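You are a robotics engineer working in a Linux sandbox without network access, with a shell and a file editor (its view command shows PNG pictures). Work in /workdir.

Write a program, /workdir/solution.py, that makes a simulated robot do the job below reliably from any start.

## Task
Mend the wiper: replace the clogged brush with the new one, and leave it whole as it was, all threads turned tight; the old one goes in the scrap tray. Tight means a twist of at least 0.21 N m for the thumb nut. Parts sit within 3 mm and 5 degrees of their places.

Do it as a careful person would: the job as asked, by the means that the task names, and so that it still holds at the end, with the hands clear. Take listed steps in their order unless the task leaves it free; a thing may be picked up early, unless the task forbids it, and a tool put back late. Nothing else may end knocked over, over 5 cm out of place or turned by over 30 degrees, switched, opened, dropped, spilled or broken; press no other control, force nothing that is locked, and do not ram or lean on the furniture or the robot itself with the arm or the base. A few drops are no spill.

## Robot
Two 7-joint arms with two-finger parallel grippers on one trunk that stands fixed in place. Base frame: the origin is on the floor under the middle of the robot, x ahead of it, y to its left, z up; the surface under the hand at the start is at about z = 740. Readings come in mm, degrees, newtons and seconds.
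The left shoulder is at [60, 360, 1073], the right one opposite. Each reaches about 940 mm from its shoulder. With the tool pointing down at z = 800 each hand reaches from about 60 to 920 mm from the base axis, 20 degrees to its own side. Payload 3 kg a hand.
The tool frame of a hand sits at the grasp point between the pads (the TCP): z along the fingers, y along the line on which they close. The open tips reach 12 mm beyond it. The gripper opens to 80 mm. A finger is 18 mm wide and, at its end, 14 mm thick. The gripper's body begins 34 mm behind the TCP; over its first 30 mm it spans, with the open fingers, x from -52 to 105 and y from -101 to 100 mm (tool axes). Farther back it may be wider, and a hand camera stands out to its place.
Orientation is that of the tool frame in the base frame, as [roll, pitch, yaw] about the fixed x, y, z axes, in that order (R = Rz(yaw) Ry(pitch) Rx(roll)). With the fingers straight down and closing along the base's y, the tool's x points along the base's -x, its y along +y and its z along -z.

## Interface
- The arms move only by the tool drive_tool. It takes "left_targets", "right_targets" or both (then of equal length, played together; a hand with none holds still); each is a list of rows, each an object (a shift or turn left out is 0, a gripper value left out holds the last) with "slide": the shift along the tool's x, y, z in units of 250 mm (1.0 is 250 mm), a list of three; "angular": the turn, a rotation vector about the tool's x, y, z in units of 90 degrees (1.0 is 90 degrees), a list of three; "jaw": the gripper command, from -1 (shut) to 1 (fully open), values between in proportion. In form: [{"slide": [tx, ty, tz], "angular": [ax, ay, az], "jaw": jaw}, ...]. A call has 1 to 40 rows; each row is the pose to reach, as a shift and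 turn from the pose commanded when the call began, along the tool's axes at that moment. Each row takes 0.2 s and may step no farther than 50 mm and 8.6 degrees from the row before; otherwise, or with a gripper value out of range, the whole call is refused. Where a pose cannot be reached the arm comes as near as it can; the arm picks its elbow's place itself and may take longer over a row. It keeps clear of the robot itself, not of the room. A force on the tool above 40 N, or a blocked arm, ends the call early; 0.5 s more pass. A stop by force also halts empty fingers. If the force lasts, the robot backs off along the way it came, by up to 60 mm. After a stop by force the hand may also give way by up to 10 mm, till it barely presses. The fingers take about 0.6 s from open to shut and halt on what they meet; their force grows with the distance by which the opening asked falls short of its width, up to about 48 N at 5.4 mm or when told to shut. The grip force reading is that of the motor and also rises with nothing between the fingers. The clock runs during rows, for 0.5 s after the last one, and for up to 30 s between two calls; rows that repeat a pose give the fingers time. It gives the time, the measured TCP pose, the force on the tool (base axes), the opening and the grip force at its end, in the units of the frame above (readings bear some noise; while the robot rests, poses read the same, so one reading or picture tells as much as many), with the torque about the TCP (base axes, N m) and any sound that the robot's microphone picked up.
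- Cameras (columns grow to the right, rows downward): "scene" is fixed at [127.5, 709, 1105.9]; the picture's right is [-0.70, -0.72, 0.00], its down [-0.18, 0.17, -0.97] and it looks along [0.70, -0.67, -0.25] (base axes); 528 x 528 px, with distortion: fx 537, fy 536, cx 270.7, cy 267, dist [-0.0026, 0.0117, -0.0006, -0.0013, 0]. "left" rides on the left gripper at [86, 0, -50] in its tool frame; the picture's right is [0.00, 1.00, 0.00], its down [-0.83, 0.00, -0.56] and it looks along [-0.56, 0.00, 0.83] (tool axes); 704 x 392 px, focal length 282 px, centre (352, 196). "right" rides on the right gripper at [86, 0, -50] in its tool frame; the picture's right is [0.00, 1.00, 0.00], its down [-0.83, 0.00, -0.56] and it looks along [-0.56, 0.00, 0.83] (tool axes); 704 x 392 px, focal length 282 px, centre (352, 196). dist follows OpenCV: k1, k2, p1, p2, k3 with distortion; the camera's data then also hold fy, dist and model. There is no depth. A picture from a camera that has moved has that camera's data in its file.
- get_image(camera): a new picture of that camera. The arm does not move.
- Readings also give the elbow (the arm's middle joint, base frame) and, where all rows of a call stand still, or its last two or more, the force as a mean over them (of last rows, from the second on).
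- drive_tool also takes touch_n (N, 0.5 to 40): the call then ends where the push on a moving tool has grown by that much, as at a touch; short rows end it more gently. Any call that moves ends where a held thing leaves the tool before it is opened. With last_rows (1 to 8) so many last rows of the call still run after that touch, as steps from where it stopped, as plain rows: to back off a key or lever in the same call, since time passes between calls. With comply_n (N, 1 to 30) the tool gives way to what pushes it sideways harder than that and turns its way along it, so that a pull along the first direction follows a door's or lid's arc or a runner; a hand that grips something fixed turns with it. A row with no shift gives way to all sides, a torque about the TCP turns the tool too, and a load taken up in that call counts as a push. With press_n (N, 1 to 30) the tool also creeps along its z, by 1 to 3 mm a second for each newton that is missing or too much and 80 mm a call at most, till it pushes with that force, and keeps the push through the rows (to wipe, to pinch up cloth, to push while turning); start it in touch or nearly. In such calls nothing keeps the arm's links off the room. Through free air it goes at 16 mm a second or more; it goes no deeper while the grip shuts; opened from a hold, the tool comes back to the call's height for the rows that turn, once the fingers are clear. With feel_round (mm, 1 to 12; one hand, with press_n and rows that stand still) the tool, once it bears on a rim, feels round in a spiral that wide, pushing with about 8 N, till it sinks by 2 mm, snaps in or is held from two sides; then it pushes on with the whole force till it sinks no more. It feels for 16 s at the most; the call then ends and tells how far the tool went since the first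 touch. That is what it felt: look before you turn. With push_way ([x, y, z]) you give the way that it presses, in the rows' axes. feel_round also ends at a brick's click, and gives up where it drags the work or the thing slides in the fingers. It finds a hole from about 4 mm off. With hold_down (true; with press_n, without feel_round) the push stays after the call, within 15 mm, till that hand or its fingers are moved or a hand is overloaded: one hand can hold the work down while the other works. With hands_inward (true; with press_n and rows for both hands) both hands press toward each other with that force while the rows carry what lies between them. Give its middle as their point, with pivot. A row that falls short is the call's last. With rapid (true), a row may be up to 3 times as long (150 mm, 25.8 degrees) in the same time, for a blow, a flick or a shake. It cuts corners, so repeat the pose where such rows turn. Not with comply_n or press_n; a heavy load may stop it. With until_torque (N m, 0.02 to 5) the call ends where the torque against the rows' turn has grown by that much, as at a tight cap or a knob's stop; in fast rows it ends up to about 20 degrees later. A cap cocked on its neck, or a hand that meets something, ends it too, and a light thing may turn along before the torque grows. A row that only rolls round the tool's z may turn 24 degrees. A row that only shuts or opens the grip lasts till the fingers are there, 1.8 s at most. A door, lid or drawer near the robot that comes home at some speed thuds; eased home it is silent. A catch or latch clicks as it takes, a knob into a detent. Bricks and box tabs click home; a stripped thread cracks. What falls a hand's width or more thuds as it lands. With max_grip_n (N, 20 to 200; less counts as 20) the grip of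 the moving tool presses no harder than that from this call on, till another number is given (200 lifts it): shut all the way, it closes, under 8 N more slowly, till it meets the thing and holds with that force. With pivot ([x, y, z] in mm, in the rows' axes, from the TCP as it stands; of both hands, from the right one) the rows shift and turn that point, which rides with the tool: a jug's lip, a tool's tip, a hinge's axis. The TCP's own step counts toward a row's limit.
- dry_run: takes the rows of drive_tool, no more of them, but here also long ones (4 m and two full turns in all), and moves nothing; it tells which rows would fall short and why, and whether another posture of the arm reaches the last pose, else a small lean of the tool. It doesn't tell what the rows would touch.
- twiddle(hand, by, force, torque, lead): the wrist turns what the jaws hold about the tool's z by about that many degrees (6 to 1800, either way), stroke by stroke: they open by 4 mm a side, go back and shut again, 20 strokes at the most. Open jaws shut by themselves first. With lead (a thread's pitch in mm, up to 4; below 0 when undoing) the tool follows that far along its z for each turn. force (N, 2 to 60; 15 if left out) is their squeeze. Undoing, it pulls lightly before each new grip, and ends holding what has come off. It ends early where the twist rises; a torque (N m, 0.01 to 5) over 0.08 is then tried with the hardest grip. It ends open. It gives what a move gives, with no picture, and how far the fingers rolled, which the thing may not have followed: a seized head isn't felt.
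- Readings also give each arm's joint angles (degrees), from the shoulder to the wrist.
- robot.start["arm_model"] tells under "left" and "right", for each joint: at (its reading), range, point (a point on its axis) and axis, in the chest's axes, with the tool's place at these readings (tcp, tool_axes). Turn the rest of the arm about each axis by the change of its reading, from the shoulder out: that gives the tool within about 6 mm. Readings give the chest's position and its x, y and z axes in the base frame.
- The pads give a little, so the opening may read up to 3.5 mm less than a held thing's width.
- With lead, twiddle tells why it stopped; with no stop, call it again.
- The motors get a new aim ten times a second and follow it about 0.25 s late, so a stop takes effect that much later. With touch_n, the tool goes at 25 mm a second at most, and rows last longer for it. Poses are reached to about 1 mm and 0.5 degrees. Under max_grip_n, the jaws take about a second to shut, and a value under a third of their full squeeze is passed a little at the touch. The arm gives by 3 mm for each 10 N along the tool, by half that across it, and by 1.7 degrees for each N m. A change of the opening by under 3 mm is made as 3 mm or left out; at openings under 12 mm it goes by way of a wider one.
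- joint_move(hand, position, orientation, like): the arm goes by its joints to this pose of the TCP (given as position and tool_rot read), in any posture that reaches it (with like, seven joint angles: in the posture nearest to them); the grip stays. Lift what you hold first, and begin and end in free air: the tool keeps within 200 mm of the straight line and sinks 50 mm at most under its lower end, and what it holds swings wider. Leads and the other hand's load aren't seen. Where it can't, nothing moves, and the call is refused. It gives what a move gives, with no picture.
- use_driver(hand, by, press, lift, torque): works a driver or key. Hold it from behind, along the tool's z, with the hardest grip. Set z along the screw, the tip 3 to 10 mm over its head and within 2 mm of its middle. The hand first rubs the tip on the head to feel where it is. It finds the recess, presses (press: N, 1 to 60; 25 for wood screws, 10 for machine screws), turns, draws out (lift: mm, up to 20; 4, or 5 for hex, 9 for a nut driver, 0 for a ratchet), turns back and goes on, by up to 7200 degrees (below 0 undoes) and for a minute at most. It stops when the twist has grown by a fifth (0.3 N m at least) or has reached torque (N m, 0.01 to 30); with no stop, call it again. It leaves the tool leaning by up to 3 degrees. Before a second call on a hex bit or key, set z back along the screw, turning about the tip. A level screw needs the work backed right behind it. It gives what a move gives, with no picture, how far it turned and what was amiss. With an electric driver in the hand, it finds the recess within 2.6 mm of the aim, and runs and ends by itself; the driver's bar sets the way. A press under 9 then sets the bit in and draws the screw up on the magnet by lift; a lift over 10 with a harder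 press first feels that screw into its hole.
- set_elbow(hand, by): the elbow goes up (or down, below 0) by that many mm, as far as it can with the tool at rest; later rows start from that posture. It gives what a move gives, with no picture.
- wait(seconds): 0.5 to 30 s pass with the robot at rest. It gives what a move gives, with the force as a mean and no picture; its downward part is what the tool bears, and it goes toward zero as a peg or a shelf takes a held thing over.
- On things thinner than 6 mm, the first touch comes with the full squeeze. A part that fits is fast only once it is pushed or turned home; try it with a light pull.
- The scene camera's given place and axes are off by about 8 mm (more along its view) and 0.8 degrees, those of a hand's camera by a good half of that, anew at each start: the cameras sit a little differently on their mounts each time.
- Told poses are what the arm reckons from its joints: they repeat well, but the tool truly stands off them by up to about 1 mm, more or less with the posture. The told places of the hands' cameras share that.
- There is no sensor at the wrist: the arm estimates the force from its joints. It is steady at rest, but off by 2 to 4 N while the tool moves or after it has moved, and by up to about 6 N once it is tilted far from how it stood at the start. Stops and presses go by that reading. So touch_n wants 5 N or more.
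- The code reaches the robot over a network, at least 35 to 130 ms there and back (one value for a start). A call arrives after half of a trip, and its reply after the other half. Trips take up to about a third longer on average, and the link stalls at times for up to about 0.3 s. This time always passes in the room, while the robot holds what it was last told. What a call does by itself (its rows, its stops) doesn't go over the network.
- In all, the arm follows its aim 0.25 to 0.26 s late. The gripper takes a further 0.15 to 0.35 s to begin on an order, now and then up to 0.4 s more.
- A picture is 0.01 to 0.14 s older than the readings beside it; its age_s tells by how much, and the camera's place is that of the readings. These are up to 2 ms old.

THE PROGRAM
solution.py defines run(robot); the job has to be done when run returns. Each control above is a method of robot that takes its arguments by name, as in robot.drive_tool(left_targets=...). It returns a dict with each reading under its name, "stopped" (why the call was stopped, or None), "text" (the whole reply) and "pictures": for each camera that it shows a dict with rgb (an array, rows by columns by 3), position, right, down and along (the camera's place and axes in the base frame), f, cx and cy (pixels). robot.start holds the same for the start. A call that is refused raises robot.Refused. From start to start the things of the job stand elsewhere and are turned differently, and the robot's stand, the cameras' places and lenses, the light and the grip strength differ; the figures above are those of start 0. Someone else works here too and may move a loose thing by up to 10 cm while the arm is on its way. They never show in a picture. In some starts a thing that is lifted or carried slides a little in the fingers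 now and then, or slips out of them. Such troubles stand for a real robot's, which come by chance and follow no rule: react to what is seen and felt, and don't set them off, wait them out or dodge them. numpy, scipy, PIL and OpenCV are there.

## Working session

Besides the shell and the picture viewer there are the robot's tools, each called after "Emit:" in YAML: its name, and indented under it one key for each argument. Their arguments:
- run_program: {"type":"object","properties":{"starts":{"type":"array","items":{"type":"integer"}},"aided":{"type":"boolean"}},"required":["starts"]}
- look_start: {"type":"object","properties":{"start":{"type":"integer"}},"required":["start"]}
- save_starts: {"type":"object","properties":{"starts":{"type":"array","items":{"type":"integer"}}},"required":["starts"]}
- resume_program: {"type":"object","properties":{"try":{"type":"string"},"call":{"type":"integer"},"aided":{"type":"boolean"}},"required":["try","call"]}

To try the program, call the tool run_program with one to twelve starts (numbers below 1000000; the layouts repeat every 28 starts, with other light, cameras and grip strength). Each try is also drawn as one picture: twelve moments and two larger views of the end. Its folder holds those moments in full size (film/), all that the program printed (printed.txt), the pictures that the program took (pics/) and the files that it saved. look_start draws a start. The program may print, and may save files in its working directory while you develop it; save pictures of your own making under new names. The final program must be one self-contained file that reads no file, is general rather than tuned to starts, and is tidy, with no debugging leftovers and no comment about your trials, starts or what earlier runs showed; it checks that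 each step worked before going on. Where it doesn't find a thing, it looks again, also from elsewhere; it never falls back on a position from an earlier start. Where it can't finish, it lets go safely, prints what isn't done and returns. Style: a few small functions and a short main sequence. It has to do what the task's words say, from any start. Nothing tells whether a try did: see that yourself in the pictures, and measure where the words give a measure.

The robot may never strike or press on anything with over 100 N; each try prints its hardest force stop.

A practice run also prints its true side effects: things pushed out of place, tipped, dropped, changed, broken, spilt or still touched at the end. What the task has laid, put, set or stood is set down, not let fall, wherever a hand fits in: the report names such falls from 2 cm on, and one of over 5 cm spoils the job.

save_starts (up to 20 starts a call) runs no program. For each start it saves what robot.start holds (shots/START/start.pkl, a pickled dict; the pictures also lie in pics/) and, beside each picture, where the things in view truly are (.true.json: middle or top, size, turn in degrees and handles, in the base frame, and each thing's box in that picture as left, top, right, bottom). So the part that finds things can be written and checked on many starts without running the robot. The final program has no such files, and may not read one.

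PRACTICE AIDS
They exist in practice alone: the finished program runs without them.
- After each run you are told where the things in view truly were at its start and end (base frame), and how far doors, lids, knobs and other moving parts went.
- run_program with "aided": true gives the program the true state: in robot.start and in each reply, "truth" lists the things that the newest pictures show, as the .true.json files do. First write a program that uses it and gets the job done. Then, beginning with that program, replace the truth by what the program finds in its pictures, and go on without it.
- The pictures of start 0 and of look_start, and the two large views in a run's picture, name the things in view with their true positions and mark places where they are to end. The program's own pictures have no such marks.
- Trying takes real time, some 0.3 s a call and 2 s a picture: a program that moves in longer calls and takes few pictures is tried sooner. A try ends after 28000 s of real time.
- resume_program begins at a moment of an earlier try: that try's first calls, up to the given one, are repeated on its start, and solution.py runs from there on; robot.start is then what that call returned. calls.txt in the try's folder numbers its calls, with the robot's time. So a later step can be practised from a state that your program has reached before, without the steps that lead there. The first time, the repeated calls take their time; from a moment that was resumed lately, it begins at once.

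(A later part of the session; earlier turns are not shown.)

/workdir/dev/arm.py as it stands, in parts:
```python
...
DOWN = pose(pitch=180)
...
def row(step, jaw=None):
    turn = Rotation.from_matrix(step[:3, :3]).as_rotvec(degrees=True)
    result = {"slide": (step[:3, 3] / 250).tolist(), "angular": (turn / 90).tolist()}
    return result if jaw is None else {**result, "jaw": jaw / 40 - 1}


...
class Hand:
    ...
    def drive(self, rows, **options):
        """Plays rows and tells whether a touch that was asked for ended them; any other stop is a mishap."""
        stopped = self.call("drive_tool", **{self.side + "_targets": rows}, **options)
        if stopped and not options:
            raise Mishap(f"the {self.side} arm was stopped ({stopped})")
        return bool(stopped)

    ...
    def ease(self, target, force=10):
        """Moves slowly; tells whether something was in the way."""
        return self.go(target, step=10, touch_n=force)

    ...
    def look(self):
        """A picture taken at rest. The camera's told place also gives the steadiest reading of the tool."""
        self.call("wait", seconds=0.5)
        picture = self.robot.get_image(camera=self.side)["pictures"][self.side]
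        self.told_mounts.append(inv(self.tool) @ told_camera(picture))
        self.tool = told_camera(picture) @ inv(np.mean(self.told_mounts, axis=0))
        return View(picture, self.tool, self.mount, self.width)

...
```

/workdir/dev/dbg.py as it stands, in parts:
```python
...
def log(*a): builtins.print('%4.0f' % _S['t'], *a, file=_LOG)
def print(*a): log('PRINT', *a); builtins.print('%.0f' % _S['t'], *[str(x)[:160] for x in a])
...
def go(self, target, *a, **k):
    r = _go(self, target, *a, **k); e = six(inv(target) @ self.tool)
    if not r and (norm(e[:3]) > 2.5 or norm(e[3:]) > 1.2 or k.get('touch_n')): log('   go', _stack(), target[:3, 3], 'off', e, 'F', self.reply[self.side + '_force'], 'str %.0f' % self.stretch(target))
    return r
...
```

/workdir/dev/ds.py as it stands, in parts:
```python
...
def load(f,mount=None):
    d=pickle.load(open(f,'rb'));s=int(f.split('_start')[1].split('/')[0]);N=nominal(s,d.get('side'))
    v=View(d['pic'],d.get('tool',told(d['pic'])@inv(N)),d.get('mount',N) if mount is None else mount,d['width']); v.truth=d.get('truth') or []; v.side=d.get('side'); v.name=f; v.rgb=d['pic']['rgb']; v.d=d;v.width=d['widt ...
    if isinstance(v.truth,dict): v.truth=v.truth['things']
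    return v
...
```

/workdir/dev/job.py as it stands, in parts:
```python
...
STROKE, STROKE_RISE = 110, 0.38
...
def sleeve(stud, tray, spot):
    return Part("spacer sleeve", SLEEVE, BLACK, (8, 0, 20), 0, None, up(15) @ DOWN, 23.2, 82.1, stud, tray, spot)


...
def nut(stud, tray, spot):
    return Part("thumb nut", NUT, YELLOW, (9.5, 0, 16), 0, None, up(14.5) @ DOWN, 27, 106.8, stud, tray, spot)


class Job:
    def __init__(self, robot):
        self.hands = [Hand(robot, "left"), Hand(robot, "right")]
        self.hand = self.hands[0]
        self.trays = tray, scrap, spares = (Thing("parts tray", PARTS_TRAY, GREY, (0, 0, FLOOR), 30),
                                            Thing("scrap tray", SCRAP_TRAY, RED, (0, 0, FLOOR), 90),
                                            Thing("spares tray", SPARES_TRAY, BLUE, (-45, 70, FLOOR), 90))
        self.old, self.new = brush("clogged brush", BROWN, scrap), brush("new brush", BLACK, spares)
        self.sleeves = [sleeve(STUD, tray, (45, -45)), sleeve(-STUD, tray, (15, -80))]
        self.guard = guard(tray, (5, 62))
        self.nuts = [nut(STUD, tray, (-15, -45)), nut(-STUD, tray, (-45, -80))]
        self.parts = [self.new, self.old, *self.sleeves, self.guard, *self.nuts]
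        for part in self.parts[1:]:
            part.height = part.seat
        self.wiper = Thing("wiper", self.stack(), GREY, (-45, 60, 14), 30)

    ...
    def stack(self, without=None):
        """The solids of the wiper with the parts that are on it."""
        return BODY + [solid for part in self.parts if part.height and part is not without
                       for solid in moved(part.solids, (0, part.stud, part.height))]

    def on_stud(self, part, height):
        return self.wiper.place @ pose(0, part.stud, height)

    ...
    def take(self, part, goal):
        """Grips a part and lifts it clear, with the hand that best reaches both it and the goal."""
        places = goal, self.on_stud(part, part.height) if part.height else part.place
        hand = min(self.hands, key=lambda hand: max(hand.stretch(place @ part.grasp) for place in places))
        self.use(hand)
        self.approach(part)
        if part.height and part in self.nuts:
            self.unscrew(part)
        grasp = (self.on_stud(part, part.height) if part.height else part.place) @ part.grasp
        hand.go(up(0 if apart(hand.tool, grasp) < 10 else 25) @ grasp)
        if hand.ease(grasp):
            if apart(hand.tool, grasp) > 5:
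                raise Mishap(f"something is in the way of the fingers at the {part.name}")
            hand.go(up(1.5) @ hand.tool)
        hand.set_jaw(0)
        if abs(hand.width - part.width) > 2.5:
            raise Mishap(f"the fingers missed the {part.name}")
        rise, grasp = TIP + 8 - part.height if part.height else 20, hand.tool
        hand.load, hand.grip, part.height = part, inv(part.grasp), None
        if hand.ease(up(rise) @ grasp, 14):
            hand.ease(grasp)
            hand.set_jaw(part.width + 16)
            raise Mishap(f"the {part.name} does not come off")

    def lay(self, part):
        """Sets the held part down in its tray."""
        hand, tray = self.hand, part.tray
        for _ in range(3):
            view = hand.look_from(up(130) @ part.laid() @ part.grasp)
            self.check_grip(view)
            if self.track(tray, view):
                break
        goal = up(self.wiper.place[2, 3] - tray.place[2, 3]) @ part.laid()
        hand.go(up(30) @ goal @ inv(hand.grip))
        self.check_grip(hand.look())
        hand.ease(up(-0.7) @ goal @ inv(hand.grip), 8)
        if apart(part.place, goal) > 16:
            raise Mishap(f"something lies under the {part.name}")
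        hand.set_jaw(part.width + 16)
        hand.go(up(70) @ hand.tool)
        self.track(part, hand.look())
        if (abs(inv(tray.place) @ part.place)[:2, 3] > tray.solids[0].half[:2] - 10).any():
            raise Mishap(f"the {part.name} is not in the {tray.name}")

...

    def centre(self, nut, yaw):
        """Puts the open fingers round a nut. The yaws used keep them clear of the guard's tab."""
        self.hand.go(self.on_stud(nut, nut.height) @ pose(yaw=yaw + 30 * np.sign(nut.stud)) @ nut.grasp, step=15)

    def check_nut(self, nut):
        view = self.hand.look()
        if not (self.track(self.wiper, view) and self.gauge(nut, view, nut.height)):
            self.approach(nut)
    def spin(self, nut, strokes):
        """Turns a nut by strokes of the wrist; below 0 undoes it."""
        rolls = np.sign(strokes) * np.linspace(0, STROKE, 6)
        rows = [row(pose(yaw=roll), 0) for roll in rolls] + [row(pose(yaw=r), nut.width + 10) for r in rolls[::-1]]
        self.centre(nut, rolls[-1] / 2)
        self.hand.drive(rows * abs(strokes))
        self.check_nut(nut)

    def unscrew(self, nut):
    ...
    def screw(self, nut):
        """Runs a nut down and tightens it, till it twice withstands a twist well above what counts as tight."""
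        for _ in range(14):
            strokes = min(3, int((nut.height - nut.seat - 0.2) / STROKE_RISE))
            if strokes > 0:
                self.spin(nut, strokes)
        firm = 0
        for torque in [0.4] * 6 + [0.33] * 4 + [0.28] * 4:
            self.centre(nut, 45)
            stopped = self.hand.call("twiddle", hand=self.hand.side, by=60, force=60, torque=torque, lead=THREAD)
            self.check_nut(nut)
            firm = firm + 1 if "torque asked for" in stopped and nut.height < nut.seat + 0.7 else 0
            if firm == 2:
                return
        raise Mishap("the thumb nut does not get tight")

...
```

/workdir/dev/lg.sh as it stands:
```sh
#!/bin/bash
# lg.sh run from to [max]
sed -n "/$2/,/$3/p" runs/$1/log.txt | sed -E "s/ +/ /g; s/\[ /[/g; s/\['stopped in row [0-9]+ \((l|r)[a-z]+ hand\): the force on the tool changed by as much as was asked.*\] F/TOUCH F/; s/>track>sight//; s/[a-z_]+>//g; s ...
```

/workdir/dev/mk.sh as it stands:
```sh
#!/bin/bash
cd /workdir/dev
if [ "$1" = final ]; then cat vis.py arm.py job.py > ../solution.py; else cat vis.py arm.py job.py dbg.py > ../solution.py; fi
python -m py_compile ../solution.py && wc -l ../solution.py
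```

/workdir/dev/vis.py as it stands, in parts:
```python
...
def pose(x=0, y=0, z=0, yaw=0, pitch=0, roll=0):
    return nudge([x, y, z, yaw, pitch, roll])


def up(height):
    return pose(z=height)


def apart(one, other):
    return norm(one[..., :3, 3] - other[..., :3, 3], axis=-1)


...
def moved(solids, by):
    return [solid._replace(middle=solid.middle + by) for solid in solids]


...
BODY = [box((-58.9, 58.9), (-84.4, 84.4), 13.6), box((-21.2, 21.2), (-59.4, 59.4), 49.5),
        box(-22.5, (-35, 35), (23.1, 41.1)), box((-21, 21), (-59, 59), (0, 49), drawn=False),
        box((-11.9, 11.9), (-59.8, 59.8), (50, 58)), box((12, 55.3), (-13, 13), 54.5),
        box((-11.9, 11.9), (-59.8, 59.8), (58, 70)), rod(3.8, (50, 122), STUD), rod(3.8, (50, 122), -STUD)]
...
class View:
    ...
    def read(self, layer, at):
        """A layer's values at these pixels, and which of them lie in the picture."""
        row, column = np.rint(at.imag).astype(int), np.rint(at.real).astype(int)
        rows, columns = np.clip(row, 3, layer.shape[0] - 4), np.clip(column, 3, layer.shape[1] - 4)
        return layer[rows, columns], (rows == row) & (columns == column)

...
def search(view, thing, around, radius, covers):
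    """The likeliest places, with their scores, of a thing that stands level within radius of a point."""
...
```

```bash
cd /workdir/dev && cp job.py job_015.py && python - <<'E'
s=open('job.py').read()
def rep(a,b):
    global s
    assert s.count(a)==1,a
    s=s.replace(a,b)
rep('''        return BODY + [solid for part in self.parts if part.height and part is not without
                       for solid in moved(part.solids, (0, part.stud, part.height))]
''','''        return BODY + [solid._replace(drawn=solid.drawn and part is not self.turning)
                       for part in self.parts if part.height and part is not without
                       for solid in moved(part.solids, (0, part.stud, part.height))]
''')
rep("        self.hand = self.hands[0]\n","        self.hand, self.turning = self.hands[0], None\n")
rep('''    def centre(self, nut, yaw):
        """Puts the open fingers round a nut. The yaws used keep them clear of the guard's tab."""
        self.hand.go(self.on_stud(nut, nut.height) @ pose(yaw=yaw + 30 * np.sign(nut.stud)) @ nut.grasp, step=15)

    def check_nut(self, nut):
        view = self.hand.look()
''','''    def centre(self, nut, yaw=-25):
        """Puts the open fingers round a nut. Yaws from -25 to 85 keep them clear of the guard's tab."""
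        self.turning = nut
        self.hand.go(self.on_stud(nut, nut.height) @ pose(yaw=yaw * np.sign(nut.stud)) @ nut.grasp, step=15)

    def check_nut(self, nut):
        view = self.hand.look()
''')
rep('''        rolls = np.sign(strokes) * np.linspace(0, STROKE, 6)
        rows = [row(pose(yaw=roll), 0) for roll in rolls] + [row(pose(yaw=r), nut.width + 10) for r in rolls[::-1]]
        self.centre(nut, rolls[-1] / 2)
        self.hand.drive(rows * abs(strokes))
        self.check_nut(nut)
''','''        rolls, wide = -np.sign(nut.stud) * np.linspace(0, STROKE, 6), nut.width + 10
        out, back = (0, wide) if strokes * rolls[-1] > 0 else (wide, 0)
        rows = [row(pose(yaw=roll), out) for roll in rolls] + [row(pose(yaw=roll), back) for roll in rolls[::-1]]
        self.centre(nut)
        self.hand.drive(rows * abs(strokes) + [row(np.eye(4), wide)])
        self.check_nut(nut)
''')
rep('''            strokes = min(3, int((nut.height - nut.seat - 0.2) / STROKE_RISE))
            if strokes > 0:
                self.spin(nut, strokes)
        firm = 0
        for torque in [0.4] * 6 + [0.33] * 4 + [0.28] * 4:
            self.centre(nut, 45)
''','''            strokes = int((nut.height - nut.seat - 0.5) / STROKE_RISE)
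            if strokes > 0:
                self.spin(nut, min(strokes, 3))
            if strokes < 3:
                break
        firm = 0
        for torque in [0.35] * 12 + [0.3] * 6:
            self.centre(nut, 30 + 45 * np.sign(nut.stud))
''')
rep('''            firm = firm + 1 if "torque asked for" in stopped and nut.height < nut.seat + 0.7 else 0
''','''            firm += "torque asked for" in stopped and nut.height < nut.seat + 1
''')
rep("hand.ease(up(-0.7) @ goal @ inv(hand.grip), 8)","hand.ease(up(1.5) @ goal @ inv(hand.grip), 8)")
rep("            if apart(hand.tool, grasp) > 5:","            if apart(hand.tool, grasp) > (5 if part.height else 11):")
rep("up(15) @ DOWN, 23.2","up(16) @ DOWN, 23.2")
open('job.py','w').write(s)
E
grep -n "self.centre(nut, 30" job.py
```

```text
312:            self.centre(nut, 30 + 45 * np.sign(nut.stud))
```

```bash
cd /workdir/dev && ./mk.sh
```

```text
887 ../solution.py
```

Emit:
run_program:
  starts: [29,32,37,39,41,42,43,44,45,46,49,50]
  aided: true

```text
start 29: the program ran to its end; ended at 984 s after 540 calls; force stops 0; side effects: none; picture: runs/016_start29/film.png
truly, at the start (base frame, mm): orange flap bar middle [766.0, 50.0, 794.0], turned -90.0 degrees; spacer bar middle [745.0, 50.0, 804.0], turned -90.0 degrees; brush middle [832.0, 363.0, 750.0], turned -100.0 degrees; spacer sleeve middle [745.0, 86.0, 832.0], turned -90.0 degrees; finger guard middle [742.0, 50.0, 855.0], turned -90.0 degrees; thumb nut middle [745.0, 86.0, 855.0], turned -90.0 degrees; thumb nut middle [745.0, 14.0, 855.0], turned -90.0 degrees; clogged brush middle [729.0, 50.0, 816.0], turned -90.0 degrees; scrap top [795.0, -250.0, 744.0], turned -90.0 degrees; parts tray middle [650.0, 320.0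, 746.0], turned -90.0 degrees; wiper block middle [745.0, 50.0, 802.0], turned -90.0 degrees; spares tray middle [833.0, 363.0, 747.0], turned -103.0 degrees; scrap tray middle [795.0, -250.0, 755.0], turned -90.0 degrees
truly, at the end (base frame, mm): orange flap bar middle [763.0, 49.0, 794.0], turned -92.0 degrees; spacer bar middle [742.0, 50.0, 804.0], turned -92.0 degrees; brush middle [727.0, 50.0, 816.0], turned -92.0 degrees; spacer sleeve middle [743.0, 85.0, 832.0], turned -111.0 degrees; spacer sleeve middle [741.0, 13.0, 832.0], turned -104.0 degrees; finger guard middle [739.0, 50.0, 855.0], turned -92.0 degrees; thumb nut middle [743.0, 85.0, 855.0], turned 2.0 degrees; thumb nut middle [740.0, 13.0, 855.0], turned 30.0 degrees; clogged brush middle [794.0, -250.0, 750.0], turned -90.0 degrees; scrap top [795.0, -250.0, 744.0], turned -90.0 degrees; parts tray middle [650.0, 320.0, 746.0], turned -90.0 degrees; spares tray middle [833.0, 363.0, 747.0], turned -103.0 degrees; scrap tray middle [795.0, -250.0, 755.0], turned -90.0 degrees
978 The wiper is mended.

start 32: the simulator could not run this start; take another

start 37: the program ran to its end; ended at 1134 s after 727 calls; force stops 0; side effects: none; picture: runs/016_start37/film.png
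truly, at the start (base frame, mm): orange flap bar middle [766.0, 0.0, 794.0], turned -90.0 degrees; spacer bar middle [745.0, 0.0, 804.0], turned -90.0 degrees; brush middle [807.0, 283.0, 750.0], turned -88.0 degrees; spacer sleeve middle [745.0, 36.0, 832.0], turned -90.0 degrees; spacer sleeve middle [745.0, -36.0, 832.0], turned -90.0 degrees; finger guard middle [742.0, 0.0, 855.0], turned -90.0 degrees; thumb nut middle [745.0, 36.0, 855.0], turned -90.0 degrees; thumb nut middle [745.0, -36.0, 855.0], turned -90.0 degrees; clogged brush middle [729.0, 0.0, 816.0], turned -90.0 degrees; scrap top [795.0, -300.0, 744.0], turned -90.0 degrees; parts tray middle [650.0, 270.0, 746.0], turned -90.0 degrees; scrap tray middle [795.0, -300.0, 755.0], turned -90.0 degrees; spares tray middle [808.0, 284.0, 747.0], turned -91.0 degrees; wiper block middle [745.0, 0.0, 802.0], turned -90.0 degrees
truly, at the end (base frame, mm): orange flap bar middle [765.0, -1.0, 794.0], turned -90.0 degrees; spacer bar middle [744.0, -2.0, 804.0], turned -90.0 degrees; brush middle [728.0, -1.0, 816.0], turned -90.0 degrees; spacer sleeve middle [744.0, 35.0, 832.0], turned -79.0 degrees; spacer sleeve middle [743.0, -37.0, 832.0], turned -74.0 degrees; finger guard middle [741.0, -2.0, 855.0], turned -90.0 degrees; thumb nut middle [743.0, 35.0, 855.0], turned 14.0 degrees; thumb nut middle [743.0, -37.0, 855.0], turned 11.0 degrees; clogged brush middle [795.0, -300.0, 750.0], turned -90.0 degrees; scrap top [795.0, -300.0, 744.0], turned -90.0 degrees; parts tray middle [650.0, 270.0, 746.0], turned -90.0 degrees; scrap tray middle [795.0, -300.0, 755.0], turned -90.0 degrees; spares tray middle [808.0, 284.0, 747.0], turned -91.0 degrees
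540 Trouble: the spacer sleeve does not go down the stud.
644 Trouble: the spacer sleeve does not go down the stud.
1129 The wiper is mended.

start 39: the simulator could not run this start; take another

start 41: the program ran to its end; ended at 1002 s after 543 calls; force stops 0; side effects: none; picture: runs/016_start41/film.png
truly, at the start (base frame, mm): orange flap bar middle [766.0, 0.0, 794.0], turned -90.0 degrees; spacer bar middle [745.0, 0.0, 804.0], turned -90.0 degrees; brush middle [858.0, 256.0, 750.0], turned -80.0 degrees; finger guard middle [742.0, 0.0, 855.0], turned -90.0 degrees; thumb nut middle [745.0, 36.0, 855.0], turned -90.0 degrees; thumb nut middle [745.0, -36.0, 855.0], turned -90.0 degrees; clogged brush middle [729.0, 0.0, 816.0], turned -90.0 degrees; scrap top [795.0, -300.0, 744.0], turned -90.0 degrees; wiper block middle [745.0, 0.0, 802.0], turned -90.0 degrees; parts tray middle [650.0, 270.0, 746.0], turned -90.0 degrees; scrap tray middle [795.0, -300.0, 755.0], turned -90.0 degrees
truly, at the end (base frame, mm): orange flap bar middle [766.0, 0.0, 794.0], turned -90.0 degrees; spacer bar middle [745.0, -1.0, 804.0], turned -90.0 degrees; brush middle [729.0, -1.0, 816.0], turned -90.0 degrees; spacer sleeve middle [745.0, -36.0, 832.0], turned -87.0 degrees; finger guard middle [742.0, -1.0, 855.0], turned -90.0 degrees; thumb nut middle [744.0, 36.0, 855.0], turned 16.0 degrees; thumb nut middle [744.0, -36.0, 855.0], turned 2.0 degrees; clogged brush middle [794.0, -300.0, 750.0], turned -90.0 degrees; scrap top [795.0, -300.0, 744.0], turned -90.0 degrees; parts tray middle [650.0, 270.0, 746.0], turned -90.0 degrees; scrap tray middle [795.0, -300.0, 755.0], turned -90.0 degrees
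996 The wiper is mended.

start 42: the simulator could not run this start; take another

start 43: the program ran to its end; ended at 998 s after 560 calls; force stops 0; side effects: none; picture: runs/016_start43/film.png
truly, at the start (base frame, mm): orange flap bar middle [766.0, -50.0, 794.0], turned -90.0 degrees; spacer bar middle [745.0, -50.0, 804.0], turned -90.0 degrees; brush middle [823.0, 169.0, 750.0], turned -82.0 degrees; finger guard middle [742.0, -50.0, 855.0], turned -90.0 degrees; thumb nut middle [745.0, -14.0, 855.0], turned -90.0 degrees; thumb nut middle [745.0, -86.0, 855.0], turned -90.0 degrees; clogged brush middle [729.0, -50.0, 816.0], turned -90.0 degrees; scrap top [795.0, -350.0, 744.0], turned -90.0 degrees; parts tray middle [650.0, 220.0, 746.0], turned -90.0 degrees; scrap tray middle [795.0, -350.0, 755.0], turned -90.0 degrees; wiper block middle [745.0, -50.0, 802.0], turned -90.0 degrees
truly, at the end (base frame, mm): orange flap bar middle [766.0, -49.0, 794.0], turned -89.0 degrees; spacer bar middle [744.0, -50.0, 804.0], turned -89.0 degrees; brush middle [729.0, -50.0, 816.0], turned -89.0 degrees; spacer sleeve middle [745.0, -86.0, 832.0], turned -88.0 degrees; finger guard middle [742.0, -50.0, 855.0], turned -89.0 degrees; thumb nut middle [744.0, -14.0, 855.0], turned 29.0 degrees; thumb nut middle [744.0, -86.0, 855.0], turned -3.0 degrees; clogged brush middle [795.0, -351.0, 750.0], turned -89.0 degrees; scrap top [795.0, -350.0, 744.0], turned -90.0 degrees; parts tray middle [650.0, 220.0, 746.0], turned -90.0 degrees; scrap tray middle [795.0, -350.0, 755.0], turned -90.0 degrees
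408 Trouble: the clogged brush slipped out of the fingers.
441 Trouble: the clogged brush slipped out of the fingers.
993 The wiper is mended.

start 44: the simulator could not run this start; take another

start 45: the program ran to its end; ended at 974 s after 529 calls; force stops 0; side effects: none; picture: runs/016_start45/film.png
truly, at the start (base frame, mm): orange flap bar middle [766.0, 0.0, 794.0], turned -90.0 degrees; spacer bar middle [745.0, 0.0, 804.0], turned -90.0 degrees; brush middle [834.0, 318.0, 750.0], turned -80.0 degrees; finger guard middle [742.0, 0.0, 855.0], turned -90.0 degrees; thumb nut middle [745.0, 36.0, 855.0], turned -90.0 degrees; thumb nut middle [745.0, -36.0, 855.0], turned -90.0 degrees; clogged brush middle [729.0, 0.0, 816.0], turned -90.0 degrees; scrap top [795.0, -300.0, 744.0], turned -90.0 degrees; parts tray middle [650.0, 270.0, 746.0], turned -90.0 degrees; spares tray middle [835.0, 319.0, 747.0], turned -83.0 degrees; wiper block middle [745.0, 0.0, 802.0], turned -90.0 degrees
truly, at the end (base frame, mm): orange flap bar middle [766.0, 0.0, 794.0], turned -90.0 degrees; spacer bar middle [744.0, 0.0, 804.0], turned -90.0 degrees; brush middle [729.0, 0.0, 816.0], turned -90.0 degrees; spacer sleeve middle [745.0, -36.0, 832.0], turned -117.0 degrees; finger guard middle [742.0, 0.0, 855.0], turned -90.0 degrees; thumb nut middle [744.0, 36.0, 855.0], turned 34.0 degrees; thumb nut middle [744.0, -36.0, 855.0], turned 4.0 degrees; clogged brush middle [794.0, -299.0, 750.0], turned -90.0 degrees; scrap top [795.0, -298.0, 744.0], turned -90.0 degrees; parts tray middle [650.0, 270.0, 746.0], turned -90.0 degrees; scrap tray middle [795.0, -298.0, 755.0], turned -90.0 degrees; spares tray middle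 [835.0, 319.0, 747.0], turned -83.0 degrees
453 Trouble: the new brush slipped out of the fingers.
968 The wiper is mended.

start 46: the program ran to its end; ended at 1099 s after 712 calls; force stops 0; side effects: none; picture: runs/016_start46/film.png
truly, at the start (base frame, mm): orange flap bar middle [766.0, 50.0, 794.0], turned -90.0 degrees; spacer bar middle [745.0, 50.0, 804.0], turned -90.0 degrees; brush middle [822.0, 369.0, 750.0], turned -76.0 degrees; spacer sleeve middle [745.0, 86.0, 832.0], turned -90.0 degrees; finger guard middle [742.0, 50.0, 855.0], turned -90.0 degrees; thumb nut middle [745.0, 86.0, 855.0], turned -90.0 degrees; thumb nut middle [745.0, 14.0, 855.0], turned -90.0 degrees; clogged brush middle [729.0, 50.0, 816.0], turned -90.0 degrees; scrap top [795.0, -250.0, 744.0], turned -90.0 degrees; parts tray middle [650.0, 320.0, 746.0], turned -90.0 degrees; spares tray middle [824.0, 370.0, 747.0], turned -79.0 degrees; scrap tray middle [795.0, -250.0, 755.0], turned -90.0 degrees; wiper block middle [745.0, 50.0, 802.0], turned -90.0 degrees
truly, at the end (base frame, mm): orange flap bar middle [767.0, 50.0, 794.0], turned -90.0 degrees; spacer bar middle [745.0, 50.0, 804.0], turned -90.0 degrees; brush middle [730.0, 50.0, 816.0], turned -90.0 degrees; spacer sleeve middle [745.0, 14.0, 832.0], turned -85.0 degrees; finger guard middle [742.0, 50.0, 855.0], turned -90.0 degrees; thumb nut middle [745.0, 86.0, 855.0], turned 32.0 degrees; thumb nut middle [745.0, 14.0, 855.0], turned 33.0 degrees; clogged brush middle [795.0, -250.0, 750.0], turned -89.0 degrees; scrap top [795.0, -250.0, 744.0], turned -90.0 degrees; parts tray middle [650.0, 320.0, 746.0], turned -90.0 degrees; spares tray middle [824.0,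 370.0, 747.0], turned -79.0 degrees; scrap tray middle [795.0, -250.0, 755.0], turned -90.0 degrees
508 Trouble: the spacer sleeve does not go down the stud.
578 Trouble: the spacer sleeve does not go down the stud.
1093 The wiper is mended.

start 49: the program ran to its end; ended at 1047 s after 633 calls; force stops 0; side effects: none; picture: runs/016_start49/film.png
truly, at the start (base frame, mm): orange flap bar middle [766.0, 0.0, 794.0], turned -90.0 degrees; spacer bar middle [745.0, 0.0, 804.0], turned -90.0 degrees; brush middle [823.0, 300.0, 750.0], turned -89.0 degrees; finger guard middle [742.0, 0.0, 855.0], turned -90.0 degrees; thumb nut middle [745.0, 36.0, 855.0], turned -90.0 degrees; thumb nut middle [745.0, -36.0, 855.0], turned -90.0 degrees; clogged brush middle [729.0, 0.0, 816.0], turned -90.0 degrees; scrap top [795.0, -300.0, 744.0], turned -90.0 degrees; parts tray middle [650.0, 270.0, 746.0], turned -90.0 degrees; spares tray middle [824.0, 301.0, 747.0], turned -92.0 degrees
truly, at the end (base frame, mm): orange flap bar middle [766.0, 1.0, 794.0], turned -90.0 degrees; spacer bar middle [745.0, 1.0, 804.0], turned -90.0 degrees; brush middle [729.0, 0.0, 816.0], turned -90.0 degrees; spacer sleeve middle [745.0, -36.0, 832.0], turned -87.0 degrees; finger guard middle [742.0, 0.0, 855.0], turned -90.0 degrees; thumb nut middle [744.0, 36.0, 855.0], turned 15.0 degrees; thumb nut middle [744.0, -36.0, 855.0], turned -2.0 degrees; clogged brush middle [794.0, -299.0, 750.0], turned -90.0 degrees; scrap top [795.0, -300.0, 744.0], turned -90.0 degrees; parts tray middle [650.0, 270.0, 746.0], turned -90.0 degrees; scrap tray middle [795.0, -300.0, 755.0], turned -90.0 degrees; spares tray middle [824.0, 301.0, 747.0],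 turned -92.0 degrees
550 Trouble: the spacer sleeve does not go down the stud.
1041 The wiper is mended.

start 50: the program ran to its end; ended at 1152 s after 705 calls; force stops 0; side effects: none; picture: runs/016_start50/film.png
truly, at the start (base frame, mm): orange flap bar middle [766.0, 100.0, 794.0], turned -90.0 degrees; spacer bar middle [745.0, 100.0, 804.0], turned -90.0 degrees; brush middle [849.0, 405.0, 750.0], turned -69.0 degrees; spacer sleeve middle [745.0, 136.0, 832.0], turned -90.0 degrees; spacer sleeve middle [745.0, 64.0, 832.0], turned -90.0 degrees; finger guard middle [742.0, 100.0, 855.0], turned -90.0 degrees; thumb nut middle [745.0, 136.0, 855.0], turned -90.0 degrees; thumb nut middle [745.0, 64.0, 855.0], turned -90.0 degrees; clogged brush middle [729.0, 100.0, 816.0], turned -90.0 degrees; scrap top [795.0, -200.0, 744.0], turned -90.0 degrees; scrap tray middle [795.0, -200.0, 755.0], turned -90.0 degrees; parts tray middle [650.0, 370.0, 746.0], turned -90.0 degrees; wiper block middle [745.0, 100.0, 802.0], turned -90.0 degrees
truly, at the end (base frame, mm): orange flap bar middle [767.0, 100.0, 794.0], turned -90.0 degrees; spacer bar middle [745.0, 100.0, 804.0], turned -90.0 degrees; brush middle [730.0, 99.0, 816.0], turned -90.0 degrees; spacer sleeve middle [745.0, 136.0, 832.0], turned -94.0 degrees; spacer sleeve middle [745.0, 64.0, 832.0], turned -91.0 degrees; finger guard middle [742.0, 99.0, 855.0], turned -90.0 degrees; thumb nut middle [745.0, 136.0, 855.0], turned -5.0 degrees; thumb nut middle [745.0, 64.0, 855.0], turned -3.0 degrees; clogged brush middle [794.0, -200.0, 750.0], turned -90.0 degrees; scrap top [795.0, -200.0, 744.0], turned -90.0 degrees; parts tray middle [650.0, 370.0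, 746.0], turned -90.0 degrees; spares tray middle [850.0, 406.0, 747.0], turned -72.0 degrees; scrap tray middle [795.0, -200.0, 755.0], turned -90.0 degrees
558 Trouble: the spacer sleeve does not go down the stud.
636 Trouble: the spacer sleeve does not go down the stud.
1146 The wiper is mended.
```

```bash
cd /workdir && dev/lg.sh 016_start49 "===== install spacer sleeve 36" "===== install finger" 75
```

```text
 490 ===== install sleeve 36
 499 #62 approach sleeve OK [0.84] [694.5 226.87 744.93 -0.3] err [-0.5 -0.1 0.9]
 502 go take [694.48 226.81 760.93] off [-0.4 -0.5 -0.3 -0.0 0.3 0.2] F [0.7, 1.3, 0.8] str 570
 505 go take [694.7 226.3 781.3] off [-0.7 0.6 0.1 -0. 0. 0. ] F [0.3, 1.3, -0.5] str 568
 511 #63 hover grip sleeve 0.67 [0.81 0.16 0.1 -0. -0.9 -0. ] rel [-0.8 -1.3 145.2 -0.1 -0.8 -0.0] F [0.4, 1.5, 0.5]
 511 #63 hover wiper OK [0.67] [745.14 0.55 739.7 -0.1] err [0.1 0.5 -0.3]
 513 #64 hover grip sleeve 0.62 [0.82 0.18 0.1 0. -0.8 0.0] rel [-0.5 0.2 127.7 -0.1 -0.1 -0.0] F [0.5, 1.2, 0.4]
 513 #64 sight wiper OK [0.67] [745.05 0.64 739.5 -0.2] err [0.1 0.6 -0.5]
 515 #65 hover grip sleeve 0.65 [0.84 0.16 0.0 -0. -0.9 -0.0] rel [0.3 0.5 128.0 0.0 -0.2 0.0] F [0.5, 1.3, 0.5]
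 515 #65 sight wiper OK [0.69] [745.07 0.47 739.7 -0.1] err [0.1 0.5 -0.3]
 518 #66 hover grip sleeve 0.64 [0.82 0.15 0.1 -0. -0.9 -0.0] rel [-0.0 -0.6 127.9 -0.0 0.0 0.4] F [0.4, 1.6, 0.9]
 518 #66 sight wiper OK [0.68] [744.99 0.64 739.6 -0.2] err [-0. 0.6 -0.4]
 520 #67 hover grip sleeve 0.64 [0.76 0.13 0.1 -0. -0.9 -0.1] rel [0.1 0.2 127.6 0.0 0.2 -0.1] F [0.0, 1.4, 0.3]
 520 #67 sight wiper OK [0.68] [745.12 0.82 739.6 -0.2] err [0.1 0.8 -0.4]
 521 >> TOUCH F [-0.4, 1.1, -0.7] at [746.2, 36.3, 878.6] w 23.1
 522 #68 put_on grip sleeve 0.66 [1.13 0.27 -0.5 -0.0 3.7 0.0] rel [-1.6 -0.1 124.2 -0.0 4.8 -0.3] F [-0.2, 1.3, -0.8]
 525 >> TOUCH F [0.1, 0.7, -0.3] at [745.7, 36.0, 879.6] w 23.1
 526 #69 put_on grip sleeve 0.69 [1.17 0.38 -0.7 -0.0 5.7 0.4 ] rel [-0.8 0.0 125.0 0.0 1.9 -0.4] F [-0.7, -0.1, 0.5]
 528 >> TOUCH F [0.6, 0.9, 0.7] at [748.2, 35.9, 880.2] w 23.1
 529 #70 put_on grip sleeve 0.68 [1.34 0.37 -1.0 -0.0 8.3 0.4 ] rel [0.0 0.2 125.7 0.0 2.3 0.1] F [0.3, 0.9, 0.5]
 532 >> TOUCH F [0.4, 0.5, 0.3] at [745.9, 35.9, 879.5] w 23.1
 533 #71 put_on grip sleeve 0.67 [1.33 0.34 -1.1 -0.0 9.7 0.3] rel [-1.1 -0.5 125.1 0.0 1.6 0.1] F [0.4, 0.5, 0.3]
 535 >> TOUCH F [-0.1, 1.4, 0.1] at [747.1, 37.6, 880.1] w 23.1
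 536 #72 put_on grip sleeve 0.63 [1.55 0.25 -1.5 -0.0 11.7 0.3] rel [-0.5 1.2 125.7 0.0 1.8 -0.1] F [-0.3, 1.4, 0.2]
 538 >> TOUCH F [0.1, 0.5, 1.1] at [747.3, 35.2, 880.3] w 23.1
 539 #73 put_on grip sleeve 0.58 [1.73 0.23 -1.8 -0.0 12. 0.4] rel [-0.1 -1.3 125.9 -0.4 0.2 -0.2 ] F [-0.1, 0.7, 0.9]
 541 >> TOUCH F [-0.3, 0.8, 0.8] at [748.1, 37.6, 880.2] w 23.1
 542 #74 put_on grip sleeve 0.65 [1.36 0.22 -1.5 -0.0 13.0 0.4] rel [1.1 0.7 125.8 0.1 0.9 0.1] F [-0.6, 0.8, 0.9]
 545 >> TOUCH F [0.7, 1.4, 0.4] at [745.5, 36.2, 879.3] w 23.1
 546 #75 put_on grip sleeve 0.67 [1.32 0.21 -1.5 -0.0 13.2 0.3] rel [-1.4 -0.5 125.1 0.1 0.4 0.1] F [0.8, 1.4, 0.3]
 548 >> TOUCH F [0.0, 2.0, 0.6] at [748.1, 35.2, 880.1] w 23.2
 549 #76 put_on grip sleeve 0.71 [1.3 0.21 -1.6 -0.03 14.1 0.2] rel [1.0 -1.2 125.7 0.0 0.9 -0.2] F [0.1, 2.0, 0.4]
 550 PRINT Trouble: the sleeve does not go down the stud.
 556 #77 lay grip sleeve 0.75 [1.3 0.24 -1.62 -0.0 14.0 0.3] F [-0.2, 1.2, 0.0]
 556 #77 lay parts tray OK [0.89] [648.49 272.1 740.45 -0.1] err [-1.5 2.1 0.5]
 558 #78 lay grip sleeve 0.68 [1.79 0.33 -1.9 -0.0 14.0 0.2] F [0.7, 1.4, 0.4]
 561 >> TOUCH F [0.5, 0.4, 0.4] at [695.6, 226.4, 760.5] w 23.1
 564 #79 lay sleeve OK [0.85] [695.73 226.6 744.99 -0.2] err [-1.3 0.6 1. ]
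 569 #80 recover wiper OK [0.66] [745.01 0.81 739.9 -0.1] err [0. 0.8 -0. ]
 570 #81 gauge sleeve 0.07 False tcp [-39.32 0.04 190.9]
 574 #82 sight sleeve OK [0.79] [696.47 226.96 743.8 -0.2] err [-0.5 1. -0.2]
 579 #83 approach sleeve OK [0.81] [696.12 226.84 744.7 -1.9 ] err [-0.9 0.8 0.7]
 581 go take [696.12 226.84 760.7 ] off [-0.19 -0.3 1. 0.1 -0. 0. ] F [0.8, 1.1, 1.0] str 572
 584 go take [696.2 226.6 779.6] off [0.29 -0.21 -0.7 0. 0. 0. ] F [0.5, 2.2, -0.6] str 569
 589 #84 hover grip sleeve 0.66 [0.44 0.15 -1.3 -0. -0.7 -0.1 ] rel [0.1 -0.1 147.4 0.0 -0.7 -0.0] F [0.0, 1.9, 0.1]
 589 #84 hover wiper OK [0.68] [745.03 0.7 739.78 -0.1] err [0. 0.7 -0.2]
 591 #85 hover grip sleeve 0.61 [0.47 0.17 -1.3 -0. -0.8 -0.0] rel [-0.0 0.5 128.0 0.0 -0.1 0.0] F [-0.3, 1.8, 0.4]
 591 #85 sight wiper OK [0.67] [745.12 0.55 740.0 -0.2] err [0.1 0.5 0. ]
 593 #86 hover grip sleeve 0.62 [0.47 0.15 -1.3 -0. -0.8 -0.1] rel [0.3 -0.1 127.5 0.1 -0.1 0.1] F [-0.1, 1.7, 0.0]
 593 #86 sight wiper OK [0.7] [745.03 0.67 739.82 -0.2] err [0. 0.7 -0.2]
 596 #87 hover grip sleeve 0.63 [0.43 0.13 -1.3 -0. -0.8 -0.1] rel [-0.5 -0.6 128.6 -0.3 0.2 -0.2 ] F [0.3, 1.7, -0.3]
 596 #87 sight wiper OK [0.67] [744.94 0.64 739.9 -0.1] err [-0.1 0.6 -0.1]
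 598 #88 hover grip sleeve 0.61 [0.46 0.15 -1.3 -0. -0.7 -0.1] rel [0.0 0.5 127.5 0.0 -0.0 0.1] F [0.6, 1.9, -0.6]
 598 #88 sight wiper OK [0.68] [745.14 0.41 739.8 -0.2] err [0.1 0.4 -0.2]
 600 #89 hover grip sleeve 0.62 [0.43 0.17 -1.3 -0. -0.8 -0.1] rel [0.2 0.1 128.4 0.1 -0.1 0.1] F [0.6, 2.2, -0.4]
 600 #89 sight wiper OK [0.69] [744.89 0.65 739.6 -0.2] err [-0.1 0.7 -0.3]
 601 >> TOUCH F [0.2, 2.1, -0.3] at [745.5, 35.9, 877.9] w 23.1
 602 #90 put_on grip sleeve 0.63 [0.46 0.14 -1.3 -0. -0.4 -0.1] rel [0.1 -0.2 123.5 0.0 0.2 0.1] F [0.4, 2.2, -0.3]
 605 >> TOUCH F [0.7, 2.1, -0.1] at [745.9, 36.1, 876.9] w 23.1
 606 #91 put_on grip sleeve 0.60 [0.98 0.38 -2.1 -0.0 3.5 0.1 ] rel [-1.5 -0.2 124.1 0.1 4.2 -0.1] F [0.8, 2.0, -0.2]
 608 >> TOUCH F [0.5, 1.4, -0.7] at [747.7, 36.1, 879.3] w 23.1
 609 #92 put_on grip sleeve 0.62 [0.86 0.44 -2.1 -0.0 4.8 0.4] rel [1.2 -0.0 125.5 0.0 1.3 -0.8] F [0.5, 1.3, -0.4]
 613 go put_on [744.7 36.2 834.66] off [-0.16 -0.07 -2.9 0. 0.1 0.1 ] F [-0.2, 2.4, 4.3] str 655
 614 #93 put_on grip sleeve 0.61 [0.56 0.57 -2.0 -0.0 5.5 0.8] rel [-1.2 -0.2 83.9 -0.3 0.5 -0.3 ] F [-0.3, 2.4, 4.4]
 617 go approach [744.6 36.1 915. ] off [1.35 0.24 3.9 0. 0. 0. ] F [-0.1, 1.3, -1.4] str 656
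 620 #94 approach wiper OK [0.68] [745.21 0.63 739.6 -0.2 ] err [0.2 0.6 -0.4]
 620 #94 gauge sleeve 0.78 82.71 tcp [-0.18 -0. 155.3]
 620 ===== install sleeve -36
 626 #95 approach sleeve OK [0.84] [663.32 191.74 745.0 -2.2] err [-0.7 0.7 1. ]
 628 go take [663.28 191.74 761.02] off [0.1 -0.3 0.8 0.1 0.3 0.1] F [0.6, 1.5, 0.3] str 548
 631 go take [663.2 191.4 780.5] off [-0.5 0.02 -0.4 0. 0. 0. ] F [-0.2, 1.1, -0.8] str 546
 636 #96 hover grip sleeve 0.67 [0.16 0.14 -0.6 -0. -1.0 -0.1] rel [-3.3 2.0 146.5 0.1 -0.8 -0.0] F [1.1, 2.8, 0.9]
 636 #96 hover wiper OK [0.72] [745.22 0.6 740.05 -0.0] err [0.2 0.6 0.1]
 639 #97 hover grip sleeve 0.61 [0.13 0.14 -0.6 -0. -1.0 -0.1] rel [0.0 -0.1 128.4 -0.0 -0.1 0.0] F [0.9, 1.6, -0.4]
 639 #97 sight wiper OK [0.7] [745.15 0.43 740.2 -0.05] err [0.1 0.4 0.2]
```

```bash
cd /workdir && dev/lg.sh 016_start43 "===== remove clogged" "===== install new" 45; dev/lg.sh 016_start45 "===== install new" "===== install spacer" 20
```

```text
 392 ===== remove clogged brush 0
 401 #48 approach wiper no [0.49]
 401 #48 approach wiper OK [0.49 0.49 0.22] [745.1 -49.1 739.5 0.3 ] err [0.1 0.8 -0.5]
 401 #48 gauge clogged brush 0.69 70.27 tcp [-29.56 -0.0 154.4]
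 405 go take [715.74 -49.31 825.13] off [0.4 -0.6 0.1 -0. 0.1 -0.3 ] F [1.2, 1.4, -0.1] str 584
 408 >> [stopped in row 3 (right hand): the held thing left the tool; the commanded pose is now the measured one] F [0.8, 1.6, -1.2] at [716.5, -49.6, 844.7] w 37.4
 408 PRINT Trouble: the clogged brush slipped out of the fingers.
 418 #49 recover wiper no [0.39]
 418 #49 recover wiper no [0.39 0.17 0.17]
 422 #50 recover wiper no [0.43]
 422 #50 recover wiper OK [0.43 0.26 0.16] [744.3 -48.9 740.2 0.5] err [-0.7 1. 0.3]
 424 #51 gauge clogged brush 0.57 69.49 tcp [-79.01 1.0 235.9]
 433 #52 approach wiper no [0.47]
 433 #52 approach wiper OK [0.48 0.47 0.26] [744.8 -49.0 740.1 0.4] err [-0.2 1. 0.2]
 433 #52 gauge clogged brush 0.69 69.57 tcp [-30.89 0.3 154.8]
 437 go take [715.34 -49.25 825.06] off [0.1 -0.3 -0.5 0.0 0.1 0.1 ] F [0.0, 2.5, 0.0] str 583
 441 >> [stopped in row 4 (right hand): the held thing left the tool; the commanded pose is now the measured one] F [0.5, 1.7, -2.5] at [714.9, -48.9, 855.8] w 37.4
 441 PRINT Trouble: the clogged brush slipped out of the fingers.
 451 #53 recover wiper no [0.4]
 451 #53 recover wiper no [0.4 0.21 0.19]
 454 #54 recover wiper no [0.46]
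 454 #54 recover wiper OK [0.46 0.29 0.18] [744.4 -48.6 740.7 0.4] err [-0.5 1.4 0.7]
 457 #55 gauge clogged brush 0.56 69.77 tcp [-78.56 0.9 237.0]
 465 #56 approach wiper no [0.46]
 465 #56 approach wiper OK [0.46 0.46 0.25] [745.2 -48.9 739.8 0.3] err [0.2 1. -0.2]
 465 #56 gauge clogged brush 0.69 69.61 tcp [-29.31 0.5 154.7]
 470 go take [715.71 -49.13 824.76] off [-0.5 0.0 -0.1 0.1 0. 0.2] F [0.0, 0.9, 0.3] str 584
 474 go take [715.3 -49.1 886.79] off [-0.2 0.5 0.55 0. 0. -0. ] F [0.5, 1.1, -3.3] str 578
 479 #57 lay grip clogged brush 0.82 [0.25 0.13 -0.3 -0.1 0.5 -0.1] F [0.8, 0.9, -0.9]
 479 #57 lay scrap tray OK [0.8] [796.3 -349.69 742.36 0.34] err [1.3 0.3 2.4]
 482 #58 lay grip clogged brush 0.92 [0.37 0.17 -0.4 -0.1 0.2 -0.1] F [1.1, 1.1, -1.0]
 484 go lay [781.58 -349.6 760.14] off [-0.39 -0.1 0.5 -0.2 0.0 0.3] F [0.8, 1.7, -0.8] str 588
 487 #59 lay clogged brush OK [0.92] [811.52 -349.41 744.0 0.8 ] err [1. 1.3 0. ]
 487 ===== install new brush 0
 430 ===== install new brush 0
 446 #52 approach new brush OK [0.95] [848.48 320.43 742.2 10.1] err [-0.8 -0.3 -1.7]
 449 go take [819.44 315.22 757.57] off [0.8 1.1 -0.1 0.2 0.4 -0.2 ] F [-0.6, 0.1, 1.1] str 627
 452 go take [820.2 314.4 778.2] off [0.33 -0.46 -0.09 -0. -0.1 0.1 ] F [-0.2, 0.8, -0.6] str 622
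 453 >> [stopped in row 4 (left hand): the held thing left the tool; the commanded pose is now the measured one] F [0.7, -0.1, 0.3] at [819.8, 315.5, 883.8] w 2.9
 453 PRINT Trouble: the new brush slipped out of the fingers.
 463 #53 recover wiper OK [0.71] [744.28 0.09 738.8 0.1 ] err [-0.7 0.1 -1.2]
 464 #54 gauge new brush 0.08 False tcp [-39.64 0.32 190.2]
 467 #55 sight new brush no [0.11]
 467 #55 sight new brush OK [0.87 0.74 0.53] [831.5 302.7 741.3 7.6] err [0.2 -0.4 -2.7]
 477 #56 approach new brush OK [0.95] [831.1 303. 742.09 7.71] err [-0.3 -0.2 -1.9]
 480 go take [801.86 299.05 757.39] off [0.6 0.2 -0.3 -0.0 0.2 -0.2] F [-0.5, -0.7, 1.2] str 611
 483 go take [802.3 298.5 777.8] off [-0.2 -0.42 0.14 -0. 0. 0.1 ] F [-0.6, -0.1, -1.5] str 607
 488 #57 hover grip new brush 0.75 [-0.11 0.1 0.32 -0.2 0.9 -0.1] rel [-37.6 -0.4 133.0 0.4 -0.9 -0.3] F [-0.2, 0.1, -0.4]
 488 #57 hover wiper OK [0.66] [744.59 0.17 738.5 0.0] err [-0.4 0.2 -1.5]
 491 #58 hover grip new brush 0.74 [-0.07 0.1 0.27 -0.2 0.8 -0.1] rel [-0.3 -0.1 127.3 -0.1 0.1 0.1 ] F [0.3, 1.8, 0.1]
 493 #59 hover grip new brush 0.73 [-0.06 0.11 0.2 -0.2 0.8 -0.1] rel [-0.3 0.0 128.1 -0.1 0.1 0.1] F [0.3, 1.6, 0.2]
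 496 go put_on [714.94 0.28 823.2 ] off [0.98 0.3 -0.8 -0.0 0.2 -0.1] F [-2.5, 0.0, 2.4] str 610
 497 #60 put_on grip new brush 0.68 [0.17 0.09 -0.0 -0.2 0.1 -0.1] rel [-0.0 -0.2 70.1 -0.0 0.3 0.1] F [-1.0, -0.5, 3.0]
 503 #61 approach wiper no [0.5]
```

```bash
cd /workdir/dev && cat > t21.py <<'E'
import re,sys,glob,pickle,numpy as np
np.set_printoptions(suppress=True,precision=1,linewidth=200)
for d in sorted(glob.glob('/workdir/runs/%s_start*'%sys.argv[1])):
    try: L=open(d+'/log.txt').read().split('\n')
    except: continue
    first=True
    for l in L:
        if '=====' in l or 'PRINT' in l: first=True
        m=re.search(r'#(\d+) (\S+) grip (.*?) ([\d.]+) \[(.*?)\]',l)
        if m and first:
            first=False; g=np.array(m[5].split(),float)
            if abs(g[[0,2]]).max()>2 or abs(g[4])>3: print(d[-2:],l[:4],m[1],m[2],m[3],m[4],g)
E
python t21.py 016
cat > t22.py <<'E'
import re,sys,glob,pickle,numpy as np
np.set_printoptions(suppress=True,precision=1,linewidth=200)
name=sys.argv[2]
for d in sorted(glob.glob('/workdir/runs/%s_start*'%sys.argv[1])):
    try: L=open(d+'/log.txt').read().split('\n')
    except: continue
    acc=[];out=[]
    for l in L:
        m=re.search(r'#(\d+) (\S+) grip (.*?) ([\d.]+) \[(.*?)\] rel \[(.*?)\]',l)
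        if '=====' in l and out: print(d[-2:],'hover err',np.mean(acc,0),'last',last,'|',' '.join(out[:10])); acc=[];out=[]
        if m and name in m[3]:
            rel=np.array(m[6].split(),float)
            T=pickle.load(open(glob.glob(d+'/p%03d_*'%int(m[1]))[0],'rb'))['truth'];T=T['things'] if isinstance(T,dict) else T
            W=[t for t in T if t['name']=='spacer bar' or t['name']=='wiper block'];S=[t for t in T if t['name']==m[3] and t['centre'][2]>800]
            if not W or not S: continue
            s=max(S,key=lambda t:t['centre'][2]);q=np.array(s['centre'])-W[0]['centre']; q[1]-=36*np.sign(q[1])
            if 'hover' in m[2] and not out: acc.append(rel[:2]-q[:2]);last=rel[:2]
            elif 'hover' not in m[2]: out.append('%.0f(%d,%d)'%(rel[2],q[0],q[1]))
E
python t22.py 016 sleeve; python t22.py 015 sleeve;  python t22.py 016 nut
```

```text
37  544 75 let_go>lay spacer sleeve 0.72 [ 1.6  0.2 -1.7  0.  16.2 -0.1]
37  650 102 let_go>lay spacer sleeve 0.74 [ 1.1  0.2 -2.3  0.  11.  -0.3]
41  578 79 put_on>hover finger guard 0.86 [ 0.3  0.  -2.2 -0.3 -0.2 -0.3]
43  648 84 put_on>hover thumb nut 0.72 [ 1.1 -0.2  9.8  0.   0.5 -0.1]
46  512 72 let_go>lay spacer sleeve 0.71 [ 1.   0.5 -1.9  0.  10.3  0.1]
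46  582 90 let_go>lay spacer sleeve 0.71 [ 1.7  0.6 -2.5  0.   8.7  0.6]
49  398 46 lay spacer sleeve 0.62 [ 0.7  0.1 -2.9  0.  -1.5  0.2]
49  556 77 let_go>lay spacer sleeve 0.75 [ 1.3  0.2 -1.6 -0.  14.1  0.3]
50  562 74 let_go>lay spacer sleeve 0.72 [ 0.9  0.3 -2.5 -0.  16.  -0.6]
50  641 95 let_go>lay spacer sleeve 0.66 [ 1.3  0.4 -2.1  0.   5.3  0.5]
29 hover err [-2.  0.] last [-0.1  0.1] | 124(1,0) 108(1,0) 83(1,-1)
29 hover err [0.8 0.2] last [-0. -0.] | 83(0,0)
37 hover err [-2.9 -0.3] last [0.2 0.2] | 125(3,0) 125(2,0) 125(3,0) 123(2,0) 125(2,1) 125(4,0) 125(4,2) 125(3,-1) 125(5,-2) 124(2,0)
37 hover err [-1.3 -0.3] last [-0.3 -0.2] | 123(1,0) 124(2,0) 123(1,0) 108(1,0) 108(0,0) 108(0,0) 108(0,0) 108(0,0) 108(0,0) 123(0,0)
41 hover err [-0.7 -0.1] last [-0.1  1. ] | 83(0,0)
41 hover err [-0.3 -0. ] last [-0.4 -0.1] | 83(0,0)
43 hover err [ 0. -0.] last [0.  0.2] | 83(0,0)
43 hover err [-0.6  0.4] last [0.1 0.2] | 83(0,0)
45 hover err [-1.   0.1] last [-0.3 -0.1] | 83(0,0)
45 hover err [-0.5  0.2] last [0.3 0.3] | 83(0,0)
46 hover err [-1.1 -0.3] last [-0.1  0.3] | 123(1,0) 123(1,0) 124(1,0) 123(1,0) 125(2,1) 124(1,-1) 125(3,2) 125(1,-2) 125(3,0) 124(1,0)
46 hover err [-0.7 -0.3] last [-0.1 -0.1] | 107(0,0) 108(0,0) 107(0,0) 108(0,0) 108(0,0) 107(0,0) 85(0,0) 81(0,0)
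49 hover err [-1.   1.2] last [0.1 0.3] | 124(1,-1) 125(2,-1) 126(3,0) 125(2,-1) 126(3,1) 126(3,-2) 126(4,0) 125(2,-1) 126(4,-2) 124(1,-1)
49 hover err [-0.6  0.9] last [ 0.1 -0.2] | 83(0,-1)
50 hover err [-1.4  0.2] last [0.3 0.3] | 125(1,0) 126(3,0) 125(4,0) 124(1,0) 125(4,1) 126(3,-1) 125(3,1) 125(1,0) 123(5,-2) 123(1,0)
50 hover err [-1.   0.1] last [ 0.1 -0.3] | 107(0,0) 82(0,0)
t0 hover err [-0.4  0.3] last [-0.1  0.2] | 82(0,0)
t0 hover err [0.4 0.1] last [ 0.1 -0.3] | 82(0,0)
12 hover err [-1.6  0.2] last [-0. -0.] | 83(1,0)
12 hover err [-0.5  0.3] last [-0.7 -0.1] | 85(1,0) 83(1,0)
19 hover err [-0.4  0.2] last [-0.3  0.5] | 83(0,0)
19 hover err [-1.   0.1] last [-0.4 -0.3] | 83(0,0)
20 hover err [-0.6 -0.1] last [-1.   0.7] | 82(0,0)
20 hover err [-0.4 -0. ] last [0.  0.3] | 82(0,0)
t6 hover err [ 0.  -0.3] last [ 0.1 -0.2] | 83(0,0)
t6 hover err [ 0.1 -0.1] last [0.3 0.3] | 123(0,0) 83(0,0)
29 hover err [-0.7 -0.4] last [-0.  -0.1] | 115(0,0)
37 hover err [0.2 0. ] last [ 0.1 -0.1] | 114(0,0)
41 hover err [-0.1  0.2] last [0.3 0.1] | 114(0,0)
43 hover err [ 0.  -0.1] last [-0.5 -0.2] | 114(0,0)
45 hover err [-0.2 -0.1] last [ 0.  -0.1] | 114(0,0)
46 hover err [-0.5 -0.1] last [ 0.2 -0.5] | 114(0,0)
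49 hover err [0.5 0.4] last [0.5 0.1] | 114(0,-1)
50 hover err [-0.4  0.3] last [-0.4  0.2] | 114(-1,0)
```

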